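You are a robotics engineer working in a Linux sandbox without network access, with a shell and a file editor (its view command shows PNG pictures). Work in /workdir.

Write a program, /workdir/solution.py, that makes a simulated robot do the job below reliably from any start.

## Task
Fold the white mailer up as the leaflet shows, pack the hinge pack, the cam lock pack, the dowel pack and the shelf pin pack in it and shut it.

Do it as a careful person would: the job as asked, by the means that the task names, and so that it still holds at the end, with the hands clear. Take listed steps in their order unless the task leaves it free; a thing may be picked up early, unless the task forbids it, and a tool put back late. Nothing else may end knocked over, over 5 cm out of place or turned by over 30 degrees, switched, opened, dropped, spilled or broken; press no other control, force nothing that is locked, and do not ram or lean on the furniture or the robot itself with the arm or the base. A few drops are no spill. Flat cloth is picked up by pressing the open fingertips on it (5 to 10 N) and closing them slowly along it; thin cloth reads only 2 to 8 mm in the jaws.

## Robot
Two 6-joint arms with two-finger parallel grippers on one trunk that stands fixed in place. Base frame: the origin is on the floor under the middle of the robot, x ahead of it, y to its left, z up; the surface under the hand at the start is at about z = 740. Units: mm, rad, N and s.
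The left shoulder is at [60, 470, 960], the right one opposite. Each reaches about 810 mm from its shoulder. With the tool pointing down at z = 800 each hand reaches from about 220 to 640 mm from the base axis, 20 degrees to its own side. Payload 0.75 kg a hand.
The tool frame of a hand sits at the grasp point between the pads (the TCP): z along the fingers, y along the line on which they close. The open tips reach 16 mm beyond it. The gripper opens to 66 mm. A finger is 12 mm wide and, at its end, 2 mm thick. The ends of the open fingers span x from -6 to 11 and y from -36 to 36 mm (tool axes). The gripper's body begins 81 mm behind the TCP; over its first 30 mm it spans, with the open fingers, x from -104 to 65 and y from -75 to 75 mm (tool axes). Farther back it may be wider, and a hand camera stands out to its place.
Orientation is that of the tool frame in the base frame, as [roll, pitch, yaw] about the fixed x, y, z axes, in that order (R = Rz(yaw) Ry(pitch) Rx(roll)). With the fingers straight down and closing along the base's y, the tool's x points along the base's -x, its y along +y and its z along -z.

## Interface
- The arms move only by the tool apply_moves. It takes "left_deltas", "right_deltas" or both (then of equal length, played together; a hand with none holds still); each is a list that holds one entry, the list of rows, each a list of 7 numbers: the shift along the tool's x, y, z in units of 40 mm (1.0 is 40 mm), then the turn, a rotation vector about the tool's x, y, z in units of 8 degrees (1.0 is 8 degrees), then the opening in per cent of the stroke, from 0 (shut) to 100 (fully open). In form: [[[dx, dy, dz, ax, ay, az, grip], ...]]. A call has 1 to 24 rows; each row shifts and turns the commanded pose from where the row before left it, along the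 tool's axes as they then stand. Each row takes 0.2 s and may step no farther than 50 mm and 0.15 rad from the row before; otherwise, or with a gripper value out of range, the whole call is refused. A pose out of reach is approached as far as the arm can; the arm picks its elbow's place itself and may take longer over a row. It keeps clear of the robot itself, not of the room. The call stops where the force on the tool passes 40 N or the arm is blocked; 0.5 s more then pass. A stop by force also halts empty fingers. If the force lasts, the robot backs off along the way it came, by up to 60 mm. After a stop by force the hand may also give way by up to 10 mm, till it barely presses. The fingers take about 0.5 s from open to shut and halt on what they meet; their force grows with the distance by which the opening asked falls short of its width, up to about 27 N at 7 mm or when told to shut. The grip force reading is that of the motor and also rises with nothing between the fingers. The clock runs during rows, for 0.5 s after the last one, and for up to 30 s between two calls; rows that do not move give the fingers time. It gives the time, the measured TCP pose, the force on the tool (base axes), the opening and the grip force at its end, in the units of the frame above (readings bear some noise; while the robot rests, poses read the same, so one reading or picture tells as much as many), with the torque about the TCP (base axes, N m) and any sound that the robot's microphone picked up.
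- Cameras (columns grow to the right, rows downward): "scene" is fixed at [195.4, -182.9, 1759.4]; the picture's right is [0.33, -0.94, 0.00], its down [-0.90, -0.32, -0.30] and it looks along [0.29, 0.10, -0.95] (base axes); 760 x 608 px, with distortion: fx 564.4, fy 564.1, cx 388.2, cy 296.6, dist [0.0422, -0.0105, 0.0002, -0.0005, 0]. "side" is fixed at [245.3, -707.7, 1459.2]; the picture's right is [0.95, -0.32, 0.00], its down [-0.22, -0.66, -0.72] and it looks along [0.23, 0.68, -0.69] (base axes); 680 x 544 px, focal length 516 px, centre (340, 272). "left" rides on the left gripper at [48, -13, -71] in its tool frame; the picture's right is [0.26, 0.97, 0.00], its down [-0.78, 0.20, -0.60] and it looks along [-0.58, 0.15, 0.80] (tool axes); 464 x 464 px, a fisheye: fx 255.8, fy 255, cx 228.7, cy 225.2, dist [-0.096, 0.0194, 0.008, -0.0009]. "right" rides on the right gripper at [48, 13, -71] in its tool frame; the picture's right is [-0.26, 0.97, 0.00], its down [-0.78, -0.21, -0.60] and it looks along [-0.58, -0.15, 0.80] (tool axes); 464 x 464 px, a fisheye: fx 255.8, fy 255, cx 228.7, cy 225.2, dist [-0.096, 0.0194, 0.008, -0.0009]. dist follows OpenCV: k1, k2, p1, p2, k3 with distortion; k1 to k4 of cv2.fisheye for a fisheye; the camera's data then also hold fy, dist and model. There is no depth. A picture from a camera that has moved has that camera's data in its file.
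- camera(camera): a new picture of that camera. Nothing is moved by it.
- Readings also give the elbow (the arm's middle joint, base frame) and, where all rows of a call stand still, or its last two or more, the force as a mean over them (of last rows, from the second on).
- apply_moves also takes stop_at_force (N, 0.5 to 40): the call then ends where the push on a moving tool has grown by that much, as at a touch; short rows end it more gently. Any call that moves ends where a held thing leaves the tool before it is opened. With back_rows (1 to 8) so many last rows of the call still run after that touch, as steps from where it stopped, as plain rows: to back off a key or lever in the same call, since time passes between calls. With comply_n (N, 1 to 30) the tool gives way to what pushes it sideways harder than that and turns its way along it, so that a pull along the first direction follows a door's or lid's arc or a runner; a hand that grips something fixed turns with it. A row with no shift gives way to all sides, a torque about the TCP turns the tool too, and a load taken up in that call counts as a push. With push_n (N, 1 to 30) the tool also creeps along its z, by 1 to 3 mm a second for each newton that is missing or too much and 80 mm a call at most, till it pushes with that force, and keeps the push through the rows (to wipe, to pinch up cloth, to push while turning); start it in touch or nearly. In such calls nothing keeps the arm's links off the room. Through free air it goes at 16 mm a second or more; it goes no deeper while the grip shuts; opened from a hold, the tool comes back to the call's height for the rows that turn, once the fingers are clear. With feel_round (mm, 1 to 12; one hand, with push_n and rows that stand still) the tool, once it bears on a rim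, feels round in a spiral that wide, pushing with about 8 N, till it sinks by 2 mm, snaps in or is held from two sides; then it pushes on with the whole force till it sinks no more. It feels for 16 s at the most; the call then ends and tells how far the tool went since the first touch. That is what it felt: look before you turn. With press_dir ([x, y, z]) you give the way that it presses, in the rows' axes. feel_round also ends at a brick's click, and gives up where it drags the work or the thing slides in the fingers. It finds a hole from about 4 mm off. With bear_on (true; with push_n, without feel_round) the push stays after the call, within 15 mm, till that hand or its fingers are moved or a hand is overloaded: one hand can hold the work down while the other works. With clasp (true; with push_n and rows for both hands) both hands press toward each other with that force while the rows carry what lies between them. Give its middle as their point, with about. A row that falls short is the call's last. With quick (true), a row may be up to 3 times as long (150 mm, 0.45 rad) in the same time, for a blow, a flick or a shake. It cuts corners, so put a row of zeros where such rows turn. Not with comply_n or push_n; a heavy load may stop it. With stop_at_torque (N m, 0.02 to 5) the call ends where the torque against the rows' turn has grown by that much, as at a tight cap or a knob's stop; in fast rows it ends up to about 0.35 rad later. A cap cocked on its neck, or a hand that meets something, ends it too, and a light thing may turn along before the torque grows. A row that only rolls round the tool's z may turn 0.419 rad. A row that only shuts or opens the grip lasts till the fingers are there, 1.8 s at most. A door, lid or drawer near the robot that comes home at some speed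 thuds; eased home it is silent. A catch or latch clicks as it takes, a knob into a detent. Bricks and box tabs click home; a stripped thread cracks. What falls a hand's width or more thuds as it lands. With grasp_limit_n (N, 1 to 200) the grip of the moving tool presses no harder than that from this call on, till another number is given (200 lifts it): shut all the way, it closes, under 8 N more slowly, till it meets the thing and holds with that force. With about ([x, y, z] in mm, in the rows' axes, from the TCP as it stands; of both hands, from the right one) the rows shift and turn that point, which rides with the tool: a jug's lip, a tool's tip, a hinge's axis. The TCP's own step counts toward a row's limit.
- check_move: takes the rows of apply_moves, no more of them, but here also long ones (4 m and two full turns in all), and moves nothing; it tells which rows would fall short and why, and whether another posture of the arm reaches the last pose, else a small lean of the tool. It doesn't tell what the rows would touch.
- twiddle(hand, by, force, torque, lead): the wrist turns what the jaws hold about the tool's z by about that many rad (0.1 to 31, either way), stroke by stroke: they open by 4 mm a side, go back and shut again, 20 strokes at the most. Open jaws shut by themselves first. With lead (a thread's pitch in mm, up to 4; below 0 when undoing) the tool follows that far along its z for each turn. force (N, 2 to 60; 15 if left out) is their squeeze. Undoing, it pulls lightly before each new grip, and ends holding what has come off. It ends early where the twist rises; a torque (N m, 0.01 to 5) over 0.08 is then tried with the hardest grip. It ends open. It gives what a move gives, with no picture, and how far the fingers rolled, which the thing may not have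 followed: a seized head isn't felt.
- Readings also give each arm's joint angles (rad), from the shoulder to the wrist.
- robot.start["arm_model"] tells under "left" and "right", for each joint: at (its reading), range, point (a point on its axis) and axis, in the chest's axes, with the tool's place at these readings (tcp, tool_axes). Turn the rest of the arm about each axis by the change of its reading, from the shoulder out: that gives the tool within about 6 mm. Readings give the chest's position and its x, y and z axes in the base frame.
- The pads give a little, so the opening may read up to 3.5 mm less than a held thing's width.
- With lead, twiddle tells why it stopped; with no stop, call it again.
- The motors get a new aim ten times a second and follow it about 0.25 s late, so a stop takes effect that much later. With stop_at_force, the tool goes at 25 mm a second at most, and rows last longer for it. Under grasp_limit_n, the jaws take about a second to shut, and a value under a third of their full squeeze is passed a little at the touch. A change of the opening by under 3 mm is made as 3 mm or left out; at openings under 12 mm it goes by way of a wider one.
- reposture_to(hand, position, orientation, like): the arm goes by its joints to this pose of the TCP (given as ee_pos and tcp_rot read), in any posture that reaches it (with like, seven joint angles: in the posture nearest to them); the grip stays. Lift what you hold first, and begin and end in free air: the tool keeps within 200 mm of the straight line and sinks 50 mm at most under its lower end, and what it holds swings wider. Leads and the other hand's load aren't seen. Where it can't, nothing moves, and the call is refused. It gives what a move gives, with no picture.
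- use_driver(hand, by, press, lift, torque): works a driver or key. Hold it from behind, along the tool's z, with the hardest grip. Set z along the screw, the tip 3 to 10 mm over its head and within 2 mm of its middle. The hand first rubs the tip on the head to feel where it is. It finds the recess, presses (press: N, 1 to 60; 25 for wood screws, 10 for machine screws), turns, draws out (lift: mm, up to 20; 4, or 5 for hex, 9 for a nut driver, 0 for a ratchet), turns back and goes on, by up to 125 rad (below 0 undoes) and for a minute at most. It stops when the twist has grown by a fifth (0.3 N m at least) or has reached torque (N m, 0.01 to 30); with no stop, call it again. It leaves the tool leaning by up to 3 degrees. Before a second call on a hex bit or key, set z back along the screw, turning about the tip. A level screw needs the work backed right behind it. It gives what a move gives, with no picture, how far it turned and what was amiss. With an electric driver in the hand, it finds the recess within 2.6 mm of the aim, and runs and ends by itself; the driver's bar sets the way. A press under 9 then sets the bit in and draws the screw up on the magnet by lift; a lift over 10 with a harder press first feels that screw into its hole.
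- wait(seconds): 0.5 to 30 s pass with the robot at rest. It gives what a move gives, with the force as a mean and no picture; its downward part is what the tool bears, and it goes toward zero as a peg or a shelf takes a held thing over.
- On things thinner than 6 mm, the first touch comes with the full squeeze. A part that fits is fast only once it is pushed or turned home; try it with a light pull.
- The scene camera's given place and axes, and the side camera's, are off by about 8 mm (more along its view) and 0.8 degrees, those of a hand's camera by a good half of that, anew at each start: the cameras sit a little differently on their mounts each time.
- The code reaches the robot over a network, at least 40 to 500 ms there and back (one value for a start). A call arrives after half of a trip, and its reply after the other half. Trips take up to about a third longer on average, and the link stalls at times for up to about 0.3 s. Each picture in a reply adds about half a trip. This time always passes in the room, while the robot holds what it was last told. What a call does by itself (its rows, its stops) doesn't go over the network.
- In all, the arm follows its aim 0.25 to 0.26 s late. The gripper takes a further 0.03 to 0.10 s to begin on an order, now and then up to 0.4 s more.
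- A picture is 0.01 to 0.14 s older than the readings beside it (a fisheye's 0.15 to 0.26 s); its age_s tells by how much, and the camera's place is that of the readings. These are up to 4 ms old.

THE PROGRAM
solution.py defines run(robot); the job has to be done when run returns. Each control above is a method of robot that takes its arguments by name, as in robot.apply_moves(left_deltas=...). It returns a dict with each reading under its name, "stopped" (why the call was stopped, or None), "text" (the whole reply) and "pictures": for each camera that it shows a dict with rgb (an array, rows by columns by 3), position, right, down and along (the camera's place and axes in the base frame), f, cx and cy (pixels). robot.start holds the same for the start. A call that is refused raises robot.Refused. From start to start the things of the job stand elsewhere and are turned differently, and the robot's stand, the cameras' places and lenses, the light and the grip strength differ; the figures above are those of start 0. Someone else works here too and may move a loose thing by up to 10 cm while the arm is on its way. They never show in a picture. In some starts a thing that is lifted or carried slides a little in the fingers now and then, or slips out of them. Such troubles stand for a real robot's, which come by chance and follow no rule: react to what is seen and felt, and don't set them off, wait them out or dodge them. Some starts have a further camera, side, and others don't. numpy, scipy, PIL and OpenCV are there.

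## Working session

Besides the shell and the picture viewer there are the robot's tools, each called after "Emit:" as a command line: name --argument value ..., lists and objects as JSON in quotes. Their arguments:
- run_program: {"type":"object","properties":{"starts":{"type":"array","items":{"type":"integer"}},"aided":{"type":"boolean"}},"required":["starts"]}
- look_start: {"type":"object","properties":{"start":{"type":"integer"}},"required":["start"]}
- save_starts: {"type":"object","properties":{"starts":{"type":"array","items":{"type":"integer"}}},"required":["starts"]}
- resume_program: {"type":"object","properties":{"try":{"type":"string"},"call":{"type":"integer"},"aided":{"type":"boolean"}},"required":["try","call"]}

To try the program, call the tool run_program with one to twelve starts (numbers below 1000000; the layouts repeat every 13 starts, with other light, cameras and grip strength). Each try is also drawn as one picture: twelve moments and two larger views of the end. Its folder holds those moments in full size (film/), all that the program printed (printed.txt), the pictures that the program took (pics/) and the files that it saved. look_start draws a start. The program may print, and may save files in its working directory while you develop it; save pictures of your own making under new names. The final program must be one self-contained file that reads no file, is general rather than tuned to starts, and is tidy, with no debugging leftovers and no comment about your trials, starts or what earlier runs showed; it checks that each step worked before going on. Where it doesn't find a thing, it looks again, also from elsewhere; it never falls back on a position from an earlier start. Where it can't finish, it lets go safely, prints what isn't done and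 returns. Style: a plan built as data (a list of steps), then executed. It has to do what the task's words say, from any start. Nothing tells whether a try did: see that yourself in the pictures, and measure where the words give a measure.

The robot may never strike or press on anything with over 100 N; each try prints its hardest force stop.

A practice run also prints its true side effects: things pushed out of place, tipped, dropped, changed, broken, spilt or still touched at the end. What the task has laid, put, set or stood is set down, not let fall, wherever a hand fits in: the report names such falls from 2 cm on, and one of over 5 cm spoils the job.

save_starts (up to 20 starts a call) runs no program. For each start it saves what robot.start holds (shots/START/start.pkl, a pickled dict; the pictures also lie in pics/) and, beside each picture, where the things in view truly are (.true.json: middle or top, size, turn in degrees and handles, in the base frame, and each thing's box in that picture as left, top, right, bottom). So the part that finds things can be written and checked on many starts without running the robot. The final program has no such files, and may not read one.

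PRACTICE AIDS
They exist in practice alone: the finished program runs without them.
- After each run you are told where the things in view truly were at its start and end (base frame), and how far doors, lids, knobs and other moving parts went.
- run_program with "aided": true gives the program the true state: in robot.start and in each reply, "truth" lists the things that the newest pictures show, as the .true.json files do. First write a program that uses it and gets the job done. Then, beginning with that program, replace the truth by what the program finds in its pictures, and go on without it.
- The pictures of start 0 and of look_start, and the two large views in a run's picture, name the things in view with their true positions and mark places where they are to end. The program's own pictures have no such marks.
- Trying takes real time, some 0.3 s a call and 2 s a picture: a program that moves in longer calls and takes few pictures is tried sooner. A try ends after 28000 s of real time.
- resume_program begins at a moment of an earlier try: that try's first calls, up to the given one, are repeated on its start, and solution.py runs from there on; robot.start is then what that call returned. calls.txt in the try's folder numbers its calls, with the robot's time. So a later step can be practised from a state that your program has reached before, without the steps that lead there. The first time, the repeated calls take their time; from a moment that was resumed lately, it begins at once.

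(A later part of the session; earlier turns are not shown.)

```bash
cd /workdir/dev; wc -l *.py; cat steps.py
```

```text
    5 base.py
   10 build.py
  112 calib.py
   50 cam.py
   72 devrt.py
   98 dry.py
   21 exp1.py
    6 exp10.py
   19 exp11.py
   27 exp12.py
   22 exp13.py
   18 exp2.py
   19 exp3.py
   23 exp4.py
   24 exp5.py
   22 exp6.py
   27 exp7.py
   10 exp8.py
   10 exp9.py
   60 fit0.py
  101 kin.py
   88 mailer.py
   31 mot0.py
  174 motion.py
   12 show.py
  239 steps.py
   11 view.py
  132 vision.py
 1443 total
# ---------------------------------------------------------------- folding
OTHER = {'left': 'right', 'right': 'left'}
CHISEL = np.array([(x, y, 0) for x in (-5.0, 5.0) for y in (0.0, 2.0)])
END = {'front': -1.0, 'back': 1.0}
OUT, BACK = np.array([1.0, 0, 0]), np.array([0, 1.0, 0])


def leaning(degrees, toward):
    """The direction from the finger ends to the wrist, so far from upright."""
    a = np.radians(degrees)
    return np.cos(a) * UP + np.sin(a) * unit(toward)


class Side:
    """The mailer as one hand sees it: x outward on that hand's side, y toward the lid, z above the table."""

    def __init__(self, mailer, hand):
        self.hand, self.origin = hand, np.array([mailer.x, mailer.y, TABLE])
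        self.axes = rz(mailer.yaw) @ np.diag([SIDE[hand], 1.0, 1.0])

    def way(self, point, wrist, camera, grip=0.0, finger=None, pace=30.0, push=(0, 0, 0), low=False):
        """Brings the finger ends, or the pad of the finger on one side, to a point (low: their lowest corner)."""
        R = aimed(-self.axes @ np.asarray(wrist, float), self.axes @ np.asarray(camera, float))
        p = self.origin + self.axes @ np.asarray(point, float)
        signs = (1, -1) if finger is None else (np.sign(R[:, 1] @ self.axes @ np.asarray(finger, float)),)
        if finger is not None:
            p = p - R[:, 1] * signs[0] * grip / 2
        if low:
            p = p - UP * min(np.min(CHISEL * [1, s, 1] @ R[2]) for s in signs)
        return Way(p, R, grip, pace, self.axes @ np.asarray(push, float))

    def on(self, panel, folds, point, wrist, camera, grip=0.0, finger=None, pace=30.0, push=(0, 0, 0)):
        """The same, with all given on the flat blank and carried along by a panel of this side."""
        shape = Mailer(0, 0, 0, folds)
        wrist, camera, push = shape.along([wrist, camera, push], panel)
        return self.way(shape.at(point, panel) - TABLE * UP, wrist, camera, grip,
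                        None if finger is None else shape.along(finger, panel), pace, push)


def backed(way, distance, pace=30.0):
    """The same pose, drawn back along the fingers."""
    return Way(way.p - distance * way.R[:, 2], way.R, way.grip, pace)


def lifted(way, height, pace=30.0):
    return Way(way.p + height * UP, way.R, way.grip, pace)


class Job:
    def __init__(self, body, mailer):
        self.body, self.mailer = body, mailer

    def side(self, hand):
        return Side(self.mailer, hand)

    def go(self, tag='', squeeze=None, **ways):
        done = self.body.move(squeeze, **ways)
        trace(self, tag, list(ways))
        return done

    def ready(self, hand):
        return self.side(hand).way((250, -30, 150), leaning(15, OUT), (0.3, -1, 0), pace=40)

    def here(self, hand):
        arm = self.body.arms[hand]
        return arm.tip(arm.aim)

    def hold(self, hand, point, lean, camera=-BACK, force=15.0, toward=OUT, above=10.0):
        """Pins the card to the table with the shut fingers."""
        on = self.side(hand).way((*point, CARD), leaning(lean, toward), camera, pace=5, low=True)
        now = self.here(hand)
        way_in = [backed(on, 120, 40)]
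        if self.body.arms[hand].push.any():
            way_in = [now, backed(now, 10, 10), lifted(backed(now, 10), 50), lifted(on, 60)]
        self.go('hold', **{hand: way_in + [lifted(on, above), on, on._replace(push=-UP * force / 2), on._replace(push=-UP * force)]})

    def let_go(self, hand):
        on = self.here(hand)
        self.go('let go', **{hand: [on, backed(on, 10, 10), backed(on, 120), self.ready(hand)]})


def slide_blank(job, goal):
    """Drags the flat blank along the table under the fingers of both hands."""
    start, ways = job.mailer, {}
    count = int(max(np.hypot(goal.x - start.x, goal.y - start.y), 150 * abs(goal.yaw - start.yaw)) / 8) + 1
    poses = [Mailer(*((1 - u) * np.array([start.x, start.y, start.yaw]) + u * np.array([goal.x, goal.y, goal.yaw])))
             for u in np.linspace(0, 1, count + 1)]
    for hand in HANDS:
        R = aimed((0.18, 0.2 * SIDE[hand], -1), (-1, 0, 0))
        points = np.array([pose.at((140 * SIDE[hand], -10, CARD / 2 + 1)) for pose in poses])
        drag = np.gradient(points, axis=0)
        drag *= 1.6 / np.linalg.norm(drag, axis=1, keepdims=True)
        path = [Way(p, R, 0.0, 20.0, pull - 3 * UP) for p, pull in zip(points, drag)]
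        ways[hand] = [lifted(path[0], 100, 40), lifted(path[0], 10), lifted(path[0], 0, 5), path[0]._replace(push=-3 * UP), *path, path[-1], path[-1]]
    job.go('over', **{hand: path[:2] for hand, path in ways.items()})
    job.go('slide', **{hand: path[2:] for hand, path in ways.items()})
    job.go('off', **{hand: [lifted(path[-1], 0), lifted(path[-1], 10, 10), lifted(path[-1], 100), parked(hand)] for hand, path in ways.items()})
    job.mailer = goal


def catch_ear(job, hand, wall):
    """Bends a flat ear up so that it keeps a gap beneath it: one finger presses on the wall beside it, the
    other closes on its cut edge just above the table, and the hand tilts about the first."""
    hover, end = 0.6, END[wall]

    def way(degrees, width=66.0, grip=66.0, push=0.0, pace=8.0):
        return side.way((85, 79 * end, CARD), leaning(-degrees, OUT) - 0.1 * (1 + end) * BACK, -BACK, width, -OUT, pace, -push * UP, low=True)._replace(grip=grip)

    for _ in range(5):
        side, level = job.side(hand), np.degrees((hover - CARD) / 66)
        job.go('over', **{hand: [lifted(way(level), 60, 40), lifted(way(level), 8), way(level, pace=4), way(level, push=7), way(level, push=14)]})
        if job.body.reply[hand + '_torque'] @ np.cross(side.axes @ OUT, UP) > 0:
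            hover += 0.8
            job.go('off', **{hand: [way(level), lifted(way(level), 8)]})
            continue
        job.go('shut', 6, **{hand: [way(level, 62, 52, 14), *[way(level, 59, 52, 14)] * 4]})
        width = job.body.reply[hand + '_opening']
        job.go('tilt', **{hand: [way(8, width, 52, 14, 6), way(32, width - 1, 50, 14, 12)]})
        job.go('open', 200, **{hand: [way(32, width, 58, 4), way(32, 66, 66)] + [way(32), lifted(way(16), 25, 20), lifted(way(0), 60)]})
        if fold_of(job, '%s %s ear' % (hand, wall)) > 8:
            return
        hover -= 0.6
    raise Unfinished('an ear could not be lifted off the table')


def behind_wall(side, wall, angle, heading, slant, lag, x, radius, grip, gap=0.0, pace=10.0):
    """A finger end behind a wall's top corner; the wrist's heading, slant and roll are told in the wall's axes."""
    heading, slant = np.radians([heading, slant])
    wrist = np.array([np.cos(slant) * np.cos(heading), np.cos(slant) * np.sin(heading), np.sin(slant)])
    across = rexp(-np.radians(lag) * wrist) @ unit(UP - wrist * wrist[2])
    return side.on(wall, {wall: angle}, (x, END[wall] * (56.6 + radius), -CARD / 2 - gap), wrist, np.cross(wrist, across), grip, -across, pace)


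def slip_under(job, hand, wall, heading, pin):
    """Slides a finger under an ear and on under its wall, while the other hand lets that side of the blank rise."""
    catch_ear(job, hand, wall)
    side = job.side(hand)
    job.go('aside', **{hand: [job.ready(hand)._replace(grip=56.0)]})
    job.hold(OTHER[hand], (104, 20 * END[wall]), 25, force=15)
    ways = [behind_wall(side, wall, 0, heading, 35, 0, x, 45, 56.0, -z, pace) for x, z, pace in ((175, 50, 35), (158, 9, 15), (150, 5, 6), (130, 4, 6), (82, 4, 7))]
    job.go('under', **{hand: ways})
    look(job, 'side')
    job.hold(OTHER[hand], *pin, above=25)


def raise_front(job, hand='left'):
    side = job.side(hand)
    slip_under(job, hand, 'front', 12, ((-35, 12), 25, -BACK, 26))
    R = job.here(hand).R
    across = R[:, 1] * np.sign(R[2, 1])

    def push(angle, pace=8.0, gap=0.0):
        shape = job.mailer.folded({'front': angle})
        normal = shape.along(UP, 'front')
        corner = max(CHISEL * [1, -np.sign(R[2, 1]), 1] @ R.T, key=lambda c: c @ normal)
        return Way(shape.at((82 * SIDE[hand], -56.6 - 47, -CARD / 2 - gap), 'front') - corner + 28 * across, R, 56.0, pace)

    for part in ((15, 30, 45), (60, 75, 90), (105, 120), (133, 145)):
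        job.go('front up', **{hand: [push(a) for a in part]})
    look(job, 'side')
    job.go('front ease', **{hand: [push(a, 14) for a in (125, 105, 85, 68)] + [backed(push(68), 90, 20)]})
    job.go('away', **{hand: [job.ready(hand)]})
    job.let_go(OTHER[hand])
    job.mailer = job.mailer.folded({'front': 75})


def raise_back(job, hand='right'):
    side = job.side(hand)
    slip_under(job, hand, 'back', -10, ((-40, -12), 25, OUT, 26, (1, -0.4, 0)))

    def fork(angle, gap=0.0, pace=10.0):
        shape = (np.interp(angle, (8, 32, 45, 60, 75, 90, 105), row) for row in (
            (-10, -5, 2, 10, 15, 19, 20), (35, 33, 26, 14, 2, -10, -14), (0, 10, 16, 20, 22, 15, 10)))
        return behind_wall(side, 'back', angle, *shape, 82, np.interp(angle, (45, 90), (45, 51)), 56.0, gap, pace)

    for part in ((12, 30), (45, 60), (75, 90), (105,), (115,)):
        job.go('back up', **{hand: [fork(a) for a in part]})
    look(job, 'side')
    job.go('back ease', **{hand: [fork(a, pace=16) for a in (95, 75, 60)] + [fork(52, 3), backed(fork(52, 3), 90, 20)]})
    job.go('away', **{hand: [job.ready(hand)]})
    job.let_go(OTHER[hand])
    job.mailer = job.mailer.folded({'back': 60})


def turn_ear(job, hand, wall):
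    side, end = job.side(hand), 1.0 if wall == 'back' else -1.0
    name = 'right %s ear' % wall
    ways = []
    for angle in (-35, -10, 15, 35, 55, 75, 95, 115, 135, 152):
        lean = job.mailer.folds[wall]
        point = Mailer(0, 0, 0, {wall: lean, name: angle}).at((95 + 38, end * (56.6 + 27), -CARD / 2 - 4), name) - TABLE * UP
        ways.append(side.way(point, leaning(np.interp(angle, (30, 120), (38, 25)), (1, -0.15, 0)), -BACK, pace=9))
    job.go('ear in', **{hand: [backed(ways[0], 90, 40), ways[0]._replace(pace=20), *ways[1:]]})
    job.go('ear back', **{hand: [way._replace(pace=16) for way in ways[-2:3:-1]] + [backed(ways[4], 70)]})
    job.mailer = job.mailer.folded({'%s %s ear' % (hand, wall): 75})


def turn_ears(job, hand):
    job.hold(OTHER[hand], (28, -5), 20)
    for wall in ('front', 'back'):
        turn_ear(job, hand, wall)
    job.go('away', **{hand: [job.ready(hand)]})
    job.let_go(OTHER[hand])


def flap_point(outer, apex, along, behind=CARD / 2):
    """A point on the outer face of the inner wall, this far from its crease."""
    shape = Mailer(0, 0, 0, {'right outer': outer, 'right top': apex / 2, 'right inner': apex / 2})
    return shape.at((164.4 + along, 0, -behind), 'right inner') - TABLE * UP


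def curl_side(job, hand):
    side, wrist = job.side(hand), leaning(8, OUT)
    catch_edge(job, hand, (221, 0), 60, OUT, wrist, -BACK, 48.0)
    points = swing((161, 0), 60, OUT, wrist, np.arange(16, 90, 8.0))
    points += [flap_point(*row) for row in ((0, 100, 38), (10, 110, 36), (25, 112, 35), (40, 112, 35), (55, 112, 35), (70, 110, 35), (84, 108, 35))]
    leans = np.interp(np.arange(len(points)), (0, 9, len(points)), (8, 20, 30))
    ways = [side.way(point, leaning(lean, OUT), -BACK, 66.0, OUT, pace=8) for point, lean in zip([points[0] + 6 * OUT] + points, [8, *leans])]
    for part in (ways[:11], ways[11:14], ways[14:]):
        job.go('curl', **{hand: part})
    job.go('curl back', **{hand: [side.way(flap_point(*row), leaning(30, OUT), -BACK, 66.0, OUT, pace=14) for row in ((60, 85, 35), (36, 55, 35))]
                           + [side.way((190, 0, 130), leaning(30, OUT), -BACK, 66.0, OUT)]})


def roll_side(job, hand):
    side = job.side(hand)

    def fork(x, z, lean, grip, pace=8):
        return side.way((x, 0, z), leaning(lean, OUT), -BACK, grip, OUT, pace)

    job.go('fork', **{hand: [fork(230, 120, 45, 40, 30), fork(205, 28, 45, 40, 30)]})
    for part in ([fork(150, 28, 45, 40)], [fork(120, 34, 45, 40), fork(101, 36, 45, 40)], [fork(100, 34, 25, 40), fork(100, 32, 10, 36)],
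                 [fork(100, 24, 3, 28, 4), fork(100, 16, 0, 22, 4)], [fork(100, 13, 0, 16, 2), fork(100, 13, 0, 12, 2)]):
        job.go('roll', **{hand: part})
        look(job, hand)
    squeeze = fork(100, 13, 0, 10.5)
    job.go('squeeze', **{hand: [squeeze._replace(grip=0.0)] * 4})
    job.go('open', **{hand: [squeeze._replace(grip=26.0)] * 3})
    job.go('up', **{hand: [lifted(squeeze._replace(grip=26.0), 80, 15), job.ready(hand)]})
```

```bash
cd /workdir/dev; cat motion.py; cat mailer.py
```

```text
# ---------------------------------------------------------------- moving
from collections import namedtuple

TIP = np.array([2.8, 0.0, 16.0])
DOWN = np.diag([-1.0, 1.0, -1.0])
UP = np.array([0, 0, 1.0])
STIFFNESS = np.array([75.0, 250, 220, 25, 85, 15])
FRICTION = np.array([0.15, 0.95, 0.75, 0.04, 0.12, 0.06])
SOFTNESS = np.array([[0, 2.5, 2.6, 8, 14, 0], [3.5, 10.5, 7.7, 3.5, 2.5, 5.5]]).T / 1000
SOFTNESS_SPREAD = np.array([[1, 1, 1, 6, 8, 1], [1, 2.5, 2, 2, 1, 3]]).T / 1000

# A way point: the middle of the finger ends, the tool's axes, the opening in mm, mm per row to get there,
# and the force (N) with which the fingers push on what they touch there.
Way = namedtuple('Way', 'p R grip pace push', defaults=(None, 30.0, (0.0, 0.0, 0.0)))


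class Unfinished(Exception):
    """The job cannot go on."""


class Arm:
    """One arm, with what has been learnt about the errors of its readings and the softness of its joints."""

    def __init__(self, hand, start):
        self.hand = hand
        tool, view = pose_of(start, hand), View(start['pictures'][hand])
        self.given_mount = tool[1].T @ (view.p - tool[0]), tool[1].T @ view.R
        self.errors = np.zeros(18)
        self.command = tool
        self.reading = self.aim = joints_of(start, hand)
        self.drag, self.trim, self.push = np.zeros(6), np.zeros(6), np.zeros(3)
        self.softness, self.rests = SOFTNESS.copy(), []
        self.grip, self.lost = 66.0, True

    def tool(self, q, errors=None):
        e = self.errors if errors is None else errors
        p, R = fk(self.hand, q + e[:6])
        lean, base = rexp(e[9:12]), shoulder(self.hand)
        return lean @ (p - base) + base + e[6:9], lean @ R

    def mount(self, errors=None):
        return nudged(self.given_mount, (self.errors if errors is None else errors)[12:])

    def camera(self, q, errors=None):
        (p, R), (m, M) = self.tool(q, errors), self.mount(errors)
        return p + R @ m, R @ M

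    def tip(self, q=None):
        p, R = self.tool(self.reading if q is None else q)
        return Way(p + R @ TIP, R, self.grip)

    def joints(self, p, R):
        lean, base = rexp(self.errors[9:12]), shoulder(self.hand)
        return ik(self.hand, lean.T @ (p - R @ TIP - base - self.errors[6:9]) + base, lean.T @ R) - self.errors[:6]

    def room(self, p, R):
        """The smallest distance (rad) of any joint from its stop or of the wrist from lying straight."""
        q = self.joints(p, R)
        if np.linalg.norm(self.tip(q).p - p) > 0.5:
            return -1.0
        return min(np.min(q - Q_LOW), np.min(Q_HIGH - q), q[4] - 0.15)

    def learn_softness(self):
        """From a rest in free air: how far each joint sags under load and lags behind its command."""
        self.rests.append((weight_torques(self.hand, self.reading), -self.drag, self.reading - ik(self.hand, *self.command)))
        load, lag, miss = np.transpose(self.rests, (1, 2, 0))
        for j in range(6):
            rows = np.vstack([np.column_stack([load[j], lag[j]]) / 0.002, np.diag(1 / SOFTNESS_SPREAD[j])])
            self.softness[j] = np.linalg.lstsq(rows, np.r_[miss[j] / 0.002, SOFTNESS[j] / SOFTNESS_SPREAD[j]], rcond=None)[0]

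    def restart(self):
        """After a stop the command is only known roughly, from where the arm has sagged to."""
        self.command = fk(self.hand, self.reading - self.softness[:, 0] * weight_torques(self.hand, self.reading))
        self.aim, self.drag, self.push, self.lost = self.reading, np.zeros(6), np.zeros(3), True

    def track(self, ways):
        """Joint angles, opening and push for each row along the way points. The wrist turns as its joints allow."""
        rows, last = [], self.tip(self.aim)._replace(push=self.push)
        for way in ways:
            grip = last.grip if way.grip is None else way.grip
            q0, q1 = self.joints(last.p, last.R), self.joints(way.p, way.R)
            turn = max(np.linalg.norm(rlog(last.R.T @ way.R)), 0.9 * np.max(np.abs(q1 - q0)[3:]))
            count = int(np.ceil(max(np.linalg.norm(way.p - last.p), 300 * turn, 1e-3) / way.pace))
            for u in np.arange(1, count + 1) / count:
                rows.append((self.joints(last.p + u * (way.p - last.p), self.tool(q0 + u * (q1 - q0))[1]), grip,
                             (1 - u) * np.asarray(last.push) + u * np.asarray(way.push)))
            last = way._replace(grip=grip)
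        return rows

    def row(self, q, grip, push):
        """The interface's row toward these joint angles, led by as much as weight, friction and push take away."""
        self.drag = np.clip(self.drag + (q - self.aim) / 0.0012, -1, 1)
        self.aim, self.grip, self.push = q, grip, push
        points, axes, p, R = chain(self.hand, q)
        torques = np.cross(axes, p + R @ TIP - points) @ push / 1000 + FRICTION * self.drag
        slack = np.maximum(self.softness[:, 1] - FRICTION / STIFFNESS, 0)
        lead = (torques / STIFFNESS + slack * np.clip(torques / FRICTION, -1, 1) + self.trim
                - self.softness[:, 0] * weight_torques(self.hand, q))
        p, R = fk(self.hand, np.clip(q + lead, Q_LOW, Q_HIGH))
        p0, R0 = self.command
        shift, turn = R0.T @ (p - p0), rlog(R0.T @ R)
        shift, turn = shift * min(1, 49 / (np.linalg.norm(shift) + 1e-9)), turn * min(1, 0.148 / (np.linalg.norm(turn) + 1e-9))
        self.command = p0 + R0 @ shift, R0 @ rexp(turn)
        return [float(v) for v in (*(shift / 40), *(np.degrees(turn) / 8), np.clip(grip / 0.66, 0, 100))]


class Body:
    """Both arms and the cameras."""

    def __init__(self, robot):
        self.robot, self.reply = robot, robot.start
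        self.arms = {hand: Arm(hand, robot.start) for hand in HANDS}
        self.fixed = {name: None for name in ('scene', 'side') if name in robot.start['pictures']}
        self.heard = ''

    def note(self, reply):
        self.reply = reply
        self.heard += ' '.join(line for line in reply['text'].splitlines() if 'sound' in line.lower() or 'heard' in line.lower())
        for hand, arm in self.arms.items():
            arm.reading = joints_of(reply, hand)

    def reposture(self, hand, q):
        """Goes by the joints, which also makes the commanded pose known."""
        arm = self.arms[hand]
        p, R = fk(hand, q)
        self.note(self.robot.reposture_to(hand=hand, position=p.tolist(), like=np.insert(q, 2, 0.0).tolist(),
                                          orientation=Rot.from_matrix(R).as_euler('xyz').tolist()))
        arm.command, arm.aim, arm.drag, arm.lost = (p, R), q, np.zeros(6), False

    def play(self, tracks, **options):
        count = max(len(track) for track in tracks.values())
        for first in range(0, count, 24):
            rows = {}
            for hand, track in tracks.items():
                rows[hand + '_deltas'] = [[self.arms[hand].row(*track[min(i, len(track) - 1)])
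                                           for i in range(first, min(first + 24, count))]]
            self.note(self.robot.apply_moves(**rows, **options))
            if self.reply['stopped']:
                for arm in self.arms.values():
                    arm.restart()
                return False
        return True

    def move(self, squeeze=None, **ways):
        options = {} if squeeze is None else {'grasp_limit_n': squeeze}
        return self.play({hand: self.arms[hand].track(path) for hand, path in ways.items()}, **options)

    def settle(self, *hands, within=1.0, tries=3):
        """Works free hands onto their aims."""
        for _ in range(tries):
            tracks = {}
            for hand in hands:
                arm = self.arms[hand]
                miss = arm.aim - arm.reading
                if np.linalg.norm(arm.tip().p - arm.tip(arm.aim).p) > within:
                    arm.trim = np.clip(arm.trim + 0.6 * miss * (np.abs(arm.drag) > 0.9), -0.02, 0.02)
                    tracks[hand] = [(arm.aim, arm.grip, arm.push)]
                    arm.drag = np.where(np.abs(miss) > 0.001, np.sign(miss), 0.0)
            if not tracks:
                return
            self.play(tracks)

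    def look(self, camera):
        picture = self.robot.camera(camera=camera)['pictures'][camera]
        if camera in self.arms:
            return View(picture, self.arms[camera].camera(self.arms[camera].reading))
        return View(picture, self.fixed[camera])


def aimed(toward, camera_side):
    """Tool axes with the fingers along one direction and the hand camera (tool x) toward another."""
    z = unit(toward)
    x = unit(np.asarray(camera_side, float) - z * np.dot(camera_side, z))
    return np.column_stack([x, np.cross(z, x), z])
# ---------------------------------------------------------------- the mailer
# Blank coordinates: origin in the middle of the bottom, x to the right, y toward the lid, z up
# from the card's middle plane. Only the right half is listed; the left one is its mirror image.

TABLE = 740.0
CARD = 2.8
HALF_OUTLINE = np.array([
    (0, -104.5), (5.5, -106), (9.3, -110), (10.5, -115), (95, -115), (95, -113.5), (122, -111),
    (147, -97.5), (147, -62), (144, -59.5), (147, -57.5), (157.5, -57.5), (157.5, -54), (221, -50.5),
    (221, 50.5), (157.5, 54), (157.5, 57.5), (147, 57.5), (144, 59.5), (147, 62), (147, 97.5),
    (122, 111), (97, 113.5), (97, 119), (108, 125), (122, 141), (137, 166), (137, 201), (88, 218.5),
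    (88, 225), (82.5, 225), (82.5, 255), (80, 266), (71, 274.5), (60, 277), (0, 277)], float)
SLOTS = [np.array([(88.7, y - 11.7), (88.7, y + 11.7), (93.3, y + 11.7), (93.3, y - 11.7), (88.7, y - 11.7)])
         for y in (-30, 30)]


def mirrored(half):
    return list(half) + [(-x, y) for x, y in half[::-1]]


def make_panels():
    """name: (parent, point on the crease, direction away from the crease, corners)."""
    panels = {
        'bottom': (None, (0, 0), (0, 1), mirrored([(98.2, -56.6), (98.2, 56.6)])),
        'front': ('bottom', (0, -56.6), (0, -1), mirrored([(95, -115), (95, -56.6)])),
        'back': ('bottom', (0, 56.6), (0, 1), mirrored([(95, 56.6), (95, 115.3)])),
        'lid': ('back', (0, 115.3), (0, 1), mirrored([(87.5, 115.3), (87.5, 225.5)])),
        'flap': ('lid', (0, 225.5), (0, 1), mirrored([(82.5, 225.5), (82.5, 255), (80, 266), (71, 274.5), (60, 277)])),
    }
    for side, s in (('left', -1), ('right', 1)):
        for name, parent, x, corners in (
                ('front ear', 'front', 95, [(95, -113.5), (122, -111), (147, -97.5), (147, -62), (144, -59.5), (95, -58.5)]),
                ('back ear', 'back', 95, [(95, 58.5), (144, 59.5), (147, 62), (147, 97.5), (122, 111), (95, 113.5)]),
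                ('outer', 'bottom', 98.2, [(98.2, -57.5), (157.5, -57.5), (157.5, 57.5), (98.2, 57.5)]),
                ('top', side + ' outer', 157.5, [(157.5, -54), (164.4, -53.6), (164.4, 53.6), (157.5, 54)]),
                ('inner', side + ' top', 164.4, [(164.4, -53.6), (221, -50.5), (221, 50.5), (164.4, 53.6)]),
                ('wing', 'lid', 87.5, [(87.5, 117), (97, 119), (108, 125), (122, 141), (137, 166), (137, 201), (87.5, 218.5)])):
            panels[side + ' ' + name] = (parent, (s * x, 0), (s, 0), [(s * u, v) for u, v in corners[::s]])
    return panels


PANELS = make_panels()


class Mailer:
    """Where the mailer lies and how far each crease is folded (degrees)."""

    def __init__(self, x, y, yaw, folds=None):
        self.x, self.y, self.yaw = x, y, yaw
        self.folds = dict.fromkeys(PANELS, 0.0)
        self.folds.update(folds or {})

    def folded(self, folds):
        return Mailer(self.x, self.y, self.yaw, {**self.folds, **folds})

    def frame(self, panel='bottom'):
        """Shift and turn that take blank coordinates on that panel to the room."""
        parent, (u, v), (du, dv), _ = PANELS[panel]
        if parent is None:
            return np.array([self.x, self.y, TABLE + CARD / 2]), rz(self.yaw)
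        p, R = self.frame(parent)
        turn = rexp(np.radians(self.folds[panel]) * np.array([dv, -du, 0.0]))
        crease = np.array([u, v, 0.0])
        return p + R @ (crease - turn @ crease), R @ turn

    def at(self, point, panel='bottom'):
        p, R = self.frame(panel)
        return p + np.asarray(point, float) @ R.T

    def along(self, direction, panel='bottom'):
        return np.asarray(direction, float) @ self.frame(panel)[1].T


def outline_samples(step=5.0):
    """Points along the flat blank's cut edges, with their outward normals."""
    points, normals = [], []
    for line in [HALF_OUTLINE] + SLOTS:
        for a, b in zip(line[:-1], line[1:]):
            length = np.linalg.norm(b - a)
            if length < 5:
                continue
            t = (b - a) / length
            for u in np.linspace(0, length, max(1, int((length - 3) / step)) + 2)[1:-1]:
                for s in (1, -1):
                    points.append([s * (a[0] + t[0] * u), a[1] + t[1] * u, CARD / 2])
                    normals.append([s * t[1], -t[0], 0])
    return np.array(points), np.array(normals)
```

```bash
cd /workdir/dev; cat devrt.py build.py dry.py exp10.py exp13.py; cat ../tmp/d1.py; cat show.py
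```

```text
# development runtime (not part of the final program)
import pickle, base64, time, zlib
np.set_printoptions(suppress=True,precision=1,linewidth=200)
class Spy:
    def __init__(s,robot,n=0): s.r=robot; s.n=n; s.start=robot.start; s.Refused=robot.Refused; s.pics=[]; s.truth={}; s.body=None; s.tag=''
    def __getattr__(s,k):
        f=getattr(s.r,k)
        def g(**a):
            r=f(**a); s.n+=1
            if r.get('truth') is not None: s.truth={t['name'].replace('white mailer ',''):t for t in r['truth']}
            if k=='camera' and s.body is not None:
                c=a['camera']; b=s.body
                s.pics.append(dict(n=s.n,tag=s.tag,cam=c,pic=r['pictures'][c],truth=s.truth,pose=b.arms[c].camera(b.arms[c].reading) if c in HANDS else b.fixed[c],
                    tips={h:tuple(b.arms[h].tip()) for h in HANDS},open={h:b.reply[h+'_opening'] for h in HANDS}))
            elif k!='camera' and k!='check_move':
                known=('time','left','right','chest','stops so far')
                extra=[l for l in r['text'].splitlines() if not l.startswith(known)]
                if extra: print('   [%d]'%s.n,extra)
            return r
        return g
def ckpt(spy,name,**st):
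    b=st['body']; r,rep=b.robot,b.reply; b.robot=None; b.reply={k:v for k,v in rep.items() if k not in('pictures','truth')}
    enc={k:v for k,v in st.items()}
    pickle.dump(dict(n=spy.n,state=flat(enc)),open('ck_%s.pkl'%name,'wb')); b.robot,b.reply=r,rep
    print('CKPT',name,spy.n)
def flat(o):
    if isinstance(o,Way): return ('@Way',[flat(v) for v in o])
    if isinstance(o,dict): return {k:flat(v) for k,v in o.items()}
    if isinstance(o,list): return [flat(v) for v in o]
    if type(o).__name__ in('Body','Arm','Mailer','Job','Pack'): return ('@'+type(o).__name__,flat(o.__dict__))
    return o
def unflat(o):
    if isinstance(o,tuple) and len(o)==2 and isinstance(o[0],str) and o[0][0]=='@':
        C=globals()[o[0][1:]]
        if C is Way: return Way(*[unflat(v) for v in o[1]])
        x=C.__new__(C); x.__dict__.update(unflat(o[1])); return x
    if isinstance(o,dict): return {k:unflat(v) for k,v in o.items()}
    if isinstance(o,list): return [unflat(v) for v in o]
    return o
def begin(robot):
    if RESUME:
        c=pickle.loads(zlib.decompress(base64.b64decode(RESUME))); spy=Spy(robot,c['n']); st=unflat(c['state']); st['body'].robot=spy
    else:
        spy=Spy(robot); st=dict(body=Body(spy))
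    spy.body=st["body"]; SPY[0]=spy; return spy,st
def finish(spy): pickle.dump(spy.pics,open('pics.pkl','wb'))
def tr(spy,*names):
    T=spy.truth; m=T.get('white mailer')
    return (('M%s %s t%s '%(m['centre'],m['yaw'],m['tilt'])) if m else '')+' '.join('%s=%.0f'%(''.join(w[0] for w in k.split()) if k not in('lid',) else k,t['now']) for k,t in sorted(T.items()) if 'now' in t and (abs(t['now'])>0.6))
def rep(spy,b,M,tag,hands=HANDS):
    p,R=M.frame(); s=''
    for h in hands:
        a=b.arms[h]; t=a.tip().p
        s+=' | %s %s e%s F%s o%.0f'%(h[0],R.T@(t-p)+[0,0,CARD/2],R.T@(t-a.tip(a.aim).p),R.T@np.array(b.reply[h+'_ft_force']),b.reply[h+'_opening'])
    print('%d %s%s  %s'%(spy.n,tag,s,tr(spy)))
def snap(spy,b,tag,*cams):
    spy.tag=tag
    return [b.look(c) for c in cams if c in HANDS or c in b.fixed]
SPY=[None]
def trace(job,tag,hands): rep(SPY[0],job.body,job.mailer,tag,hands)
def look(job,*cams): return snap(SPY[0],job.body,'',*cams)
def true_pose(job):
    m=SPY[0].truth.get('white mailer')
    if m:
        M=job.mailer; T=Mailer(m['centre'][0],m['centre'][1],np.radians(m['yaw']),M.folds)
        if np.hypot(T.x-M.x,T.y-M.y)>1.2 or abs(T.yaw-M.yaw)>0.012: job.mailer=T
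def overview(job,tag):
    job.body.move(**{h:[parked(h)] for h in HANDS}); snap(SPY[0],job.body,tag,'side','scene'); true_pose(job); print(tag,tr(SPY[0]))
    job.body.move(**{h:[job.ready(h)] for h in HANDS})
def fold_of(job,name):
    if name not in SPY[0].truth: look(job,name.split()[0])
    return SPY[0].truth[name]['now']
import sys,pickle,base64,zlib,glob
# usage: build.py exp.py [run ckpt]
D='/workdir/dev/'
mods=['kin','cam','mailer','vision','motion','calib']+[m for m in('track','packs','steps') if glob.glob(D+m+'.py')]+['devrt']
res=None
if len(sys.argv)>2:
    f=glob.glob(f'/workdir/runs/{sys.argv[2]}*/ck_{sys.argv[3]}.pkl'); assert len(f)==1,f
    raw=open(f[0],'rb').read(); res=base64.b64encode(zlib.compress(raw)).decode(); print('resume',f[0].split('/')[-2],'call',pickle.loads(raw)['n'])
src=''.join(open(D+m+'.py').read()+'\n' for m in mods)+f'RESUME={res!r}\n'+open(D+sys.argv[1]).read()
compile(src,'s','exec'); open('/workdir/solution.py','w').write(src)
exec(open('/workdir/dev/base.py').read())
for f in ('track','packs','steps'):
    if os.path.exists(f'/workdir/dev/{f}.py'): exec(open(f'/workdir/dev/{f}.py').read())
def _box(x,y,z,n=4): return np.stack(np.meshgrid(np.linspace(*x,n),np.linspace(*y,n+1),np.linspace(*z,3)),-1).reshape(-1,3)
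BODY=np.vstack([_box((-30,30),(-77,77),(-105,-81),5),_box((-104,-55),(-23,23),(-130,-82)),_box((30,65),(-28,28),(-100,-60)),_box((-30,30),(-30,30),(-200,-105))])
def fingers(g):
    out=[]
    for z in np.linspace(16,-81,14):
        x0=np.interp(-z,(-16,53,81),(-2.3,-26,-28)); x1=np.interp(-z,(-16,39,52,81),(8,20,27,28)); y0=np.interp(-z,(-16,0,55),(0,0,7)); y1=np.interp(-z,(-16,39,81),(2,25,35))
        out+=[(x,s*(g/2+y),z) for x in (x0,(x0+x1)/2,x1) for y in (y0,y1) for s in (1,-1)]
    return np.array(out)
def hand_points(arm,q,g):
    p,R=arm.tool(q); P,_,_,_=chain(arm.hand,q)
    return p+fingers(g)@R.T,p+BODY@R.T,np.linspace(P[3],P[2],8)
def panel_gap(M,pts):
    best=(1e9,"")
    for n,(par,_,_,c) in PANELS.items():
        if M.frame(n)[1][2,2]>0.999 and abs(M.frame(n)[0][2]-741.4)<0.5: continue
        p,R=M.frame(n); l=(pts-p)@R; poly=np.array(c,np.float32); near=np.abs(l[:,2])<40
        for u in l[near]:
            d=np.hypot(max(0,-cv2.pointPolygonTest(poly,(float(u[0]),float(u[1])),True)),u[2])
            if d<best[0]: best=(d,n)
    return best
class DryBody(Body):
    def __init__(s):
        S=pickle.load(open('/workdir/shots/4/start.pkl','rb')); s.arms={h:Arm(h,S) for h in HANDS}; s.log=[]; s.reply=S; s.fixed={}; s.heard=''
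        for h,a in s.arms.items(): a.aim=a.reading=a.joints(*parked(h)[:2]); a.command=fk(h,a.aim)
    def play(s,tracks,**k):
        n=max(map(len,tracks.values()))
        for i in range(n):
            step=0
            for h,t in tracks.items():
                a=s.arms[h]; q,g,pu=t[min(i,len(t)-1)]; step=max(step,np.abs(q-a.aim).max()); a.aim=a.reading=q; a.grip=g; a.push=pu
            s.log.append(({h:(a.aim,a.grip) for h,a in s.arms.items()},step))
        return True
    def settle(s,*a,**k): pass
ROWS=[0]
_track=Arm.track
def track(self,ways):
    for w in ways:
        if self.room(w.p,w.R)<0: print('   UNREACHABLE',self.hand,w.p.round(),self.joints(w.p,w.R))
    return _track(self,ways)
Arm.track=track
def trace(job,tag,hands):
    b=job.body; room=tab=plat=hh=1e9; mg=(1e9,''); fg=(1e9,''); st=0; jr=0
    for state,step in b.log:
        pts={h:hand_points(b.arms[h],*state[h]) for h in HANDS}; st=max(st,step)
        for h in hands:
            q=state[h][0]; m=np.minimum(q-Q_LOW,Q_HIGH-q); m[4]=min(m[4],q[4])
            if m.min()<room: room,jr=m.min(),m.argmin()
            F,B,A=pts[h]; tab=min(tab,B[:,2].min()-740,A[:,2].min()-785); al=np.vstack([F,B])
            plat=min(plat,np.max([al[:,0]-180,al[:,2]-840],0).min(),np.max([A[:,0]-180,A[:,2]-840],0).min()-45)
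            mg=min(mg,panel_gap(job.mailer,B)); fg=min(fg,panel_gap(job.mailer,F))
        L,R=(np.vstack(pts[h][:2]) for h in HANDS); hh=min(hh,np.linalg.norm(L[:,None]-R[None],axis=2).min())
    ROWS[0]+=len(b.log)
    print('%-12s %s rows %3d room %.2f(j%d) step %.2f table %3.0f plat %3.0f hands %3.0f body %s fingers %s'%(tag,'+'.join(h[0] for h in hands),len(b.log),room,jr,st,tab,plat,hh,
          '%.0f %s'%mg if mg[0]<30 else '-','%.0f %s'%fg if fg[0]<12 else '-')); b.log=[]
def look(*a): pass
def gaps(M,pts,names):
    out={}
    for n in names:
        best=99; p,R=M.frame(n); l=(pts-p)@R; poly=np.array(PANELS[n][3],float); a=poly; e=np.roll(poly,-1,0)-poly
        u=l[:,None,:2]-a; t=np.clip((u*e).sum(2)/(e*e).sum(1),0,1); d=np.linalg.norm(u-t[...,None]*e,axis=2).min(1)
        cr=e[:,0]*u[...,1]-e[:,1]*u[...,0]
        y0=a[:,1]; y1=y0+e[:,1]; ins=(((y0>l[:,1:2])!=(y1>l[:,1:2]))&(l[:,0:1]<a[:,0]+(l[:,1:2]-y0)*e[:,0]/np.where(e[:,1]==0,1e-9,e[:,1]))).sum(1)%2==1
        out[n]=np.hypot(np.where(ins,0,d),l[:,2]).min()-1.4
    return out
def judge(arm,way,M,names,skip=12):
    q=arm.joints(way.p,way.R); F,B,A=hand_points(arm,q,way.grip); F=F[(F-way.p)@way.R[:,2]<-skip]
    f,b=gaps(M,F,names),gaps(M,B,names); kf,kb=min(f,key=f.get),min(b,key=b.get)
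    return dict(room=arm.room(way.p,way.R),q=q,tab=min(B[:,2].min(),F[:,2].min()+8)-740,f=f[kf],kf=kf,b=b[kb],kb=kb)
def js(j): return 'room %.2f q%s tab %.0f fing %.0f %s body %.0f %s'%(j['room'],j['q'][3:].round(1),j['tab'],j['f'],j['kf'],j['b'],j['kb'])
from scipy.optimize import minimize
def dense(g,s,skip):
    out=[]
    for z in np.arange(16-skip,-81,-3.):
        x0=np.interp(-z,(-16,53,81),(-2.3,-26,-28)); x1=np.interp(-z,(-16,39,52,81),(8,20,27,28)); y0=np.interp(-z,(-16,0,55),(0,0,7)); y1=np.interp(-z,(-16,39,81),(2,25,35))
        out+=[(x,s*(g/2+y),z) for x in np.linspace(x0,x1,5) for y in (y0,y1)]
    return np.array(out)
B2=np.vstack([_box((-30,30),(-77,77),(-105,-81),14),_box((-104,-55),(-23,23),(-130,-82),6),_box((30,65),(-28,28),(-100,-60),6),_box((-30,30),(-30,30),(-200,-105))])
def clear(arm,w,M,names=None,skip=12):
    names=names or [n for n in PANELS if M.frame(n)[1][2,2]<0.999 or abs(M.frame(n)[0][2]-741.4)>0.5]
    p=w.p-w.R@TIP; F=p+np.vstack([dense(w.grip,1,skip),dense(w.grip,-1,skip)])@w.R.T; B=p+B2@w.R.T; q=arm.joints(w.p,w.R); A=hand_points(arm,q,0)[2]
    f,b=gaps(M,F,names),gaps(M,B,names); kf,kb=min(f,key=f.get),min(b,key=b.get); al=np.vstack([F,B])
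    return dict(fing=f[kf],body=b[kb],tab=min(B[:,2].min()-743,A[:,2].min()-785),room=40*arm.room(w.p,w.R),
                plat=min(np.max([al[:,0]-180,al[:,2]-840],0).min(),np.max([A[:,0]-180,A[:,2]-840],0).min()-45)),kf+'/'+kb+' q%s'%q.round(1)
def tune(arm,cases,x,steps,want=None,keep=0.005,extra=None,skip=12):
    """cases: list of (label, mailer, x -> way)"""
    want={**dict(fing=8,body=18,tab=16,room=14,plat=18),**(want or {})}; x=np.array(x,float)
    for label,M,fn in cases:
        x0=x.copy()
        def cost(x):
            d=clear(arm,fn(x),M,skip=skip)[0]; return sum(max(0,want[k]-v)**2 for k,v in d.items())+keep*np.sum(((x-x0)*6/np.array(steps))**2)+(extra(x) if extra else 0)
        x=minimize(cost,x,method='Nelder-Mead',options=dict(maxfev=160,initial_simplex=np.vstack([x,x+np.diag(steps)]))).x
        d,s=clear(arm,fn(x),M,skip=skip); print(label,x.round(),{k:round(v) for k,v in d.items()},s)
def ckpt(*a,**k): pass
SPY=[0]
def fold_of(*a): return 14
def run(robot):
    spy,st=begin(robot); b=st['body']; job=Job(b,st['M'])
    try:
        raise_back(job)
        overview(job,'back'); ckpt(spy,'back',body=b,M=job.mailer)
    finally: finish(spy)
def run(robot):
    spy,st=begin(robot); b=st['body']; job=Job(b,st['M']); hand='left'
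    global trace
    def ang(n): return spy.truth.get(n,{}).get('now',np.nan)
    try:
        slide_blank(job,Mailer(350,0,np.radians(-108))); overview(job,'slid'); ckpt(spy,'slid',body=b,M=job.mailer)
        trace=lambda *a:None
        for edge,outward,camera,shut,force,H,hover in (((72,-115),-BACK,OUT,57,28,4,0.7),):
            true_pose(job); side=job.side(hand); pivot=np.array([*edge,CARD])-63*outward
            def way(degrees,width=66.0,grip=66.0,push=0.0,pace=8.0,H=0):
                return side.way(pivot,leaning(-degrees,outward),camera,width,-outward,pace,-push*UP-H*outward,low=True)._replace(grip=grip)
            level=np.degrees((hover-CARD)/66)
            job.go('over',200,**{hand:[lifted(way(level),60,40),lifted(way(level),8),way(level,pace=4),way(level,push=10),way(level,push=20),way(level,push=force)]})
            print('torque',job.body.reply[hand + '_torque'] @ np.cross(side.axes @ outward, UP))
            job.go('shut',18,**{hand:[way(level,62,shut,force)]*5})
            w=b.reply[hand+'_opening']; print('w',w)
            for d in (2,5,8,11,14,18,22,26,30,35,40,46):
                job.go('',**{hand:[way(d,w,shut-d/20,force,4,H)]}); a=b.arms[hand]; t=a.tip(); o=b.reply[hand+'_opening']; P,R=job.mailer.frame()
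                s=-np.sign(t.R[:,1]@R[:,1]); out=R.T@(t.p+s*t.R[:,1]*o/2-P)+[0,0,1.4]; inn=R.T@(t.p-s*t.R[:,1]*o/2-P)+[0,0,1.4]
                print(' ',d,'o%.1f g%.1f'%(o,b.reply[hand+'_grip_force']),'tips',out[1:],inn[1:],'F',R.T@b.reply[hand+'_ft_force'],'T%.2f'%(R[:,0]@b.reply[hand+'_torque']),tr(spy))
            job.go('open',200,**{hand:[way(d,66,66,6)]*2+[way(d),lifted(way(d/2),25,20),lifted(way(0),60)]}); print(tr(spy))
    finally: finish(spy)
exec(open('/workdir/dev/dry.py').read())
job=Job(DryBody(),Mailer(349,0,np.radians(-105)))
job.body.reply=dict(left_torque=np.zeros(3),right_torque=np.zeros(3),left_opening=60,right_opening=60)
job.go('rdy',**{h:[job.ready(h)] for h in HANDS})
raise_front(job)
raise_back(job)
# usage: show.py run [first last] [w] -> tmp/s.png ; fixed cameras are cropped round the mailer
import sys,glob,pickle
exec(open('/workdir/dev/base.py').read())
P=pickle.load(open(glob.glob(f'/workdir/runs/{sys.argv[1]}*/pics.pkl')[0],'rb'))
a=int(sys.argv[2]) if len(sys.argv)>2 else 0; b=int(sys.argv[3]) if len(sys.argv)>3 else 10**6
P=[p for p in P if a<=p['n']<=b]; w=int(sys.argv[4]) if len(sys.argv)>4 else 400
def crop(p):
    im=p['pic']['rgb']
    if p['cam'] in HANDS: return im
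    u,v=View(p['pic']).project(np.array([370,0,800.])); h=130
    return cv2.getRectSubPix(im,(2*h,2*h),(float(u),float(v)))
sheet([crop(p) for p in P],min(len(P),max(1,1600//w)),'/workdir/tmp/s.png',w,['%d %s %s'%(p['n'],p['tag'],p['cam']) for p in P]); print(len(P))
```

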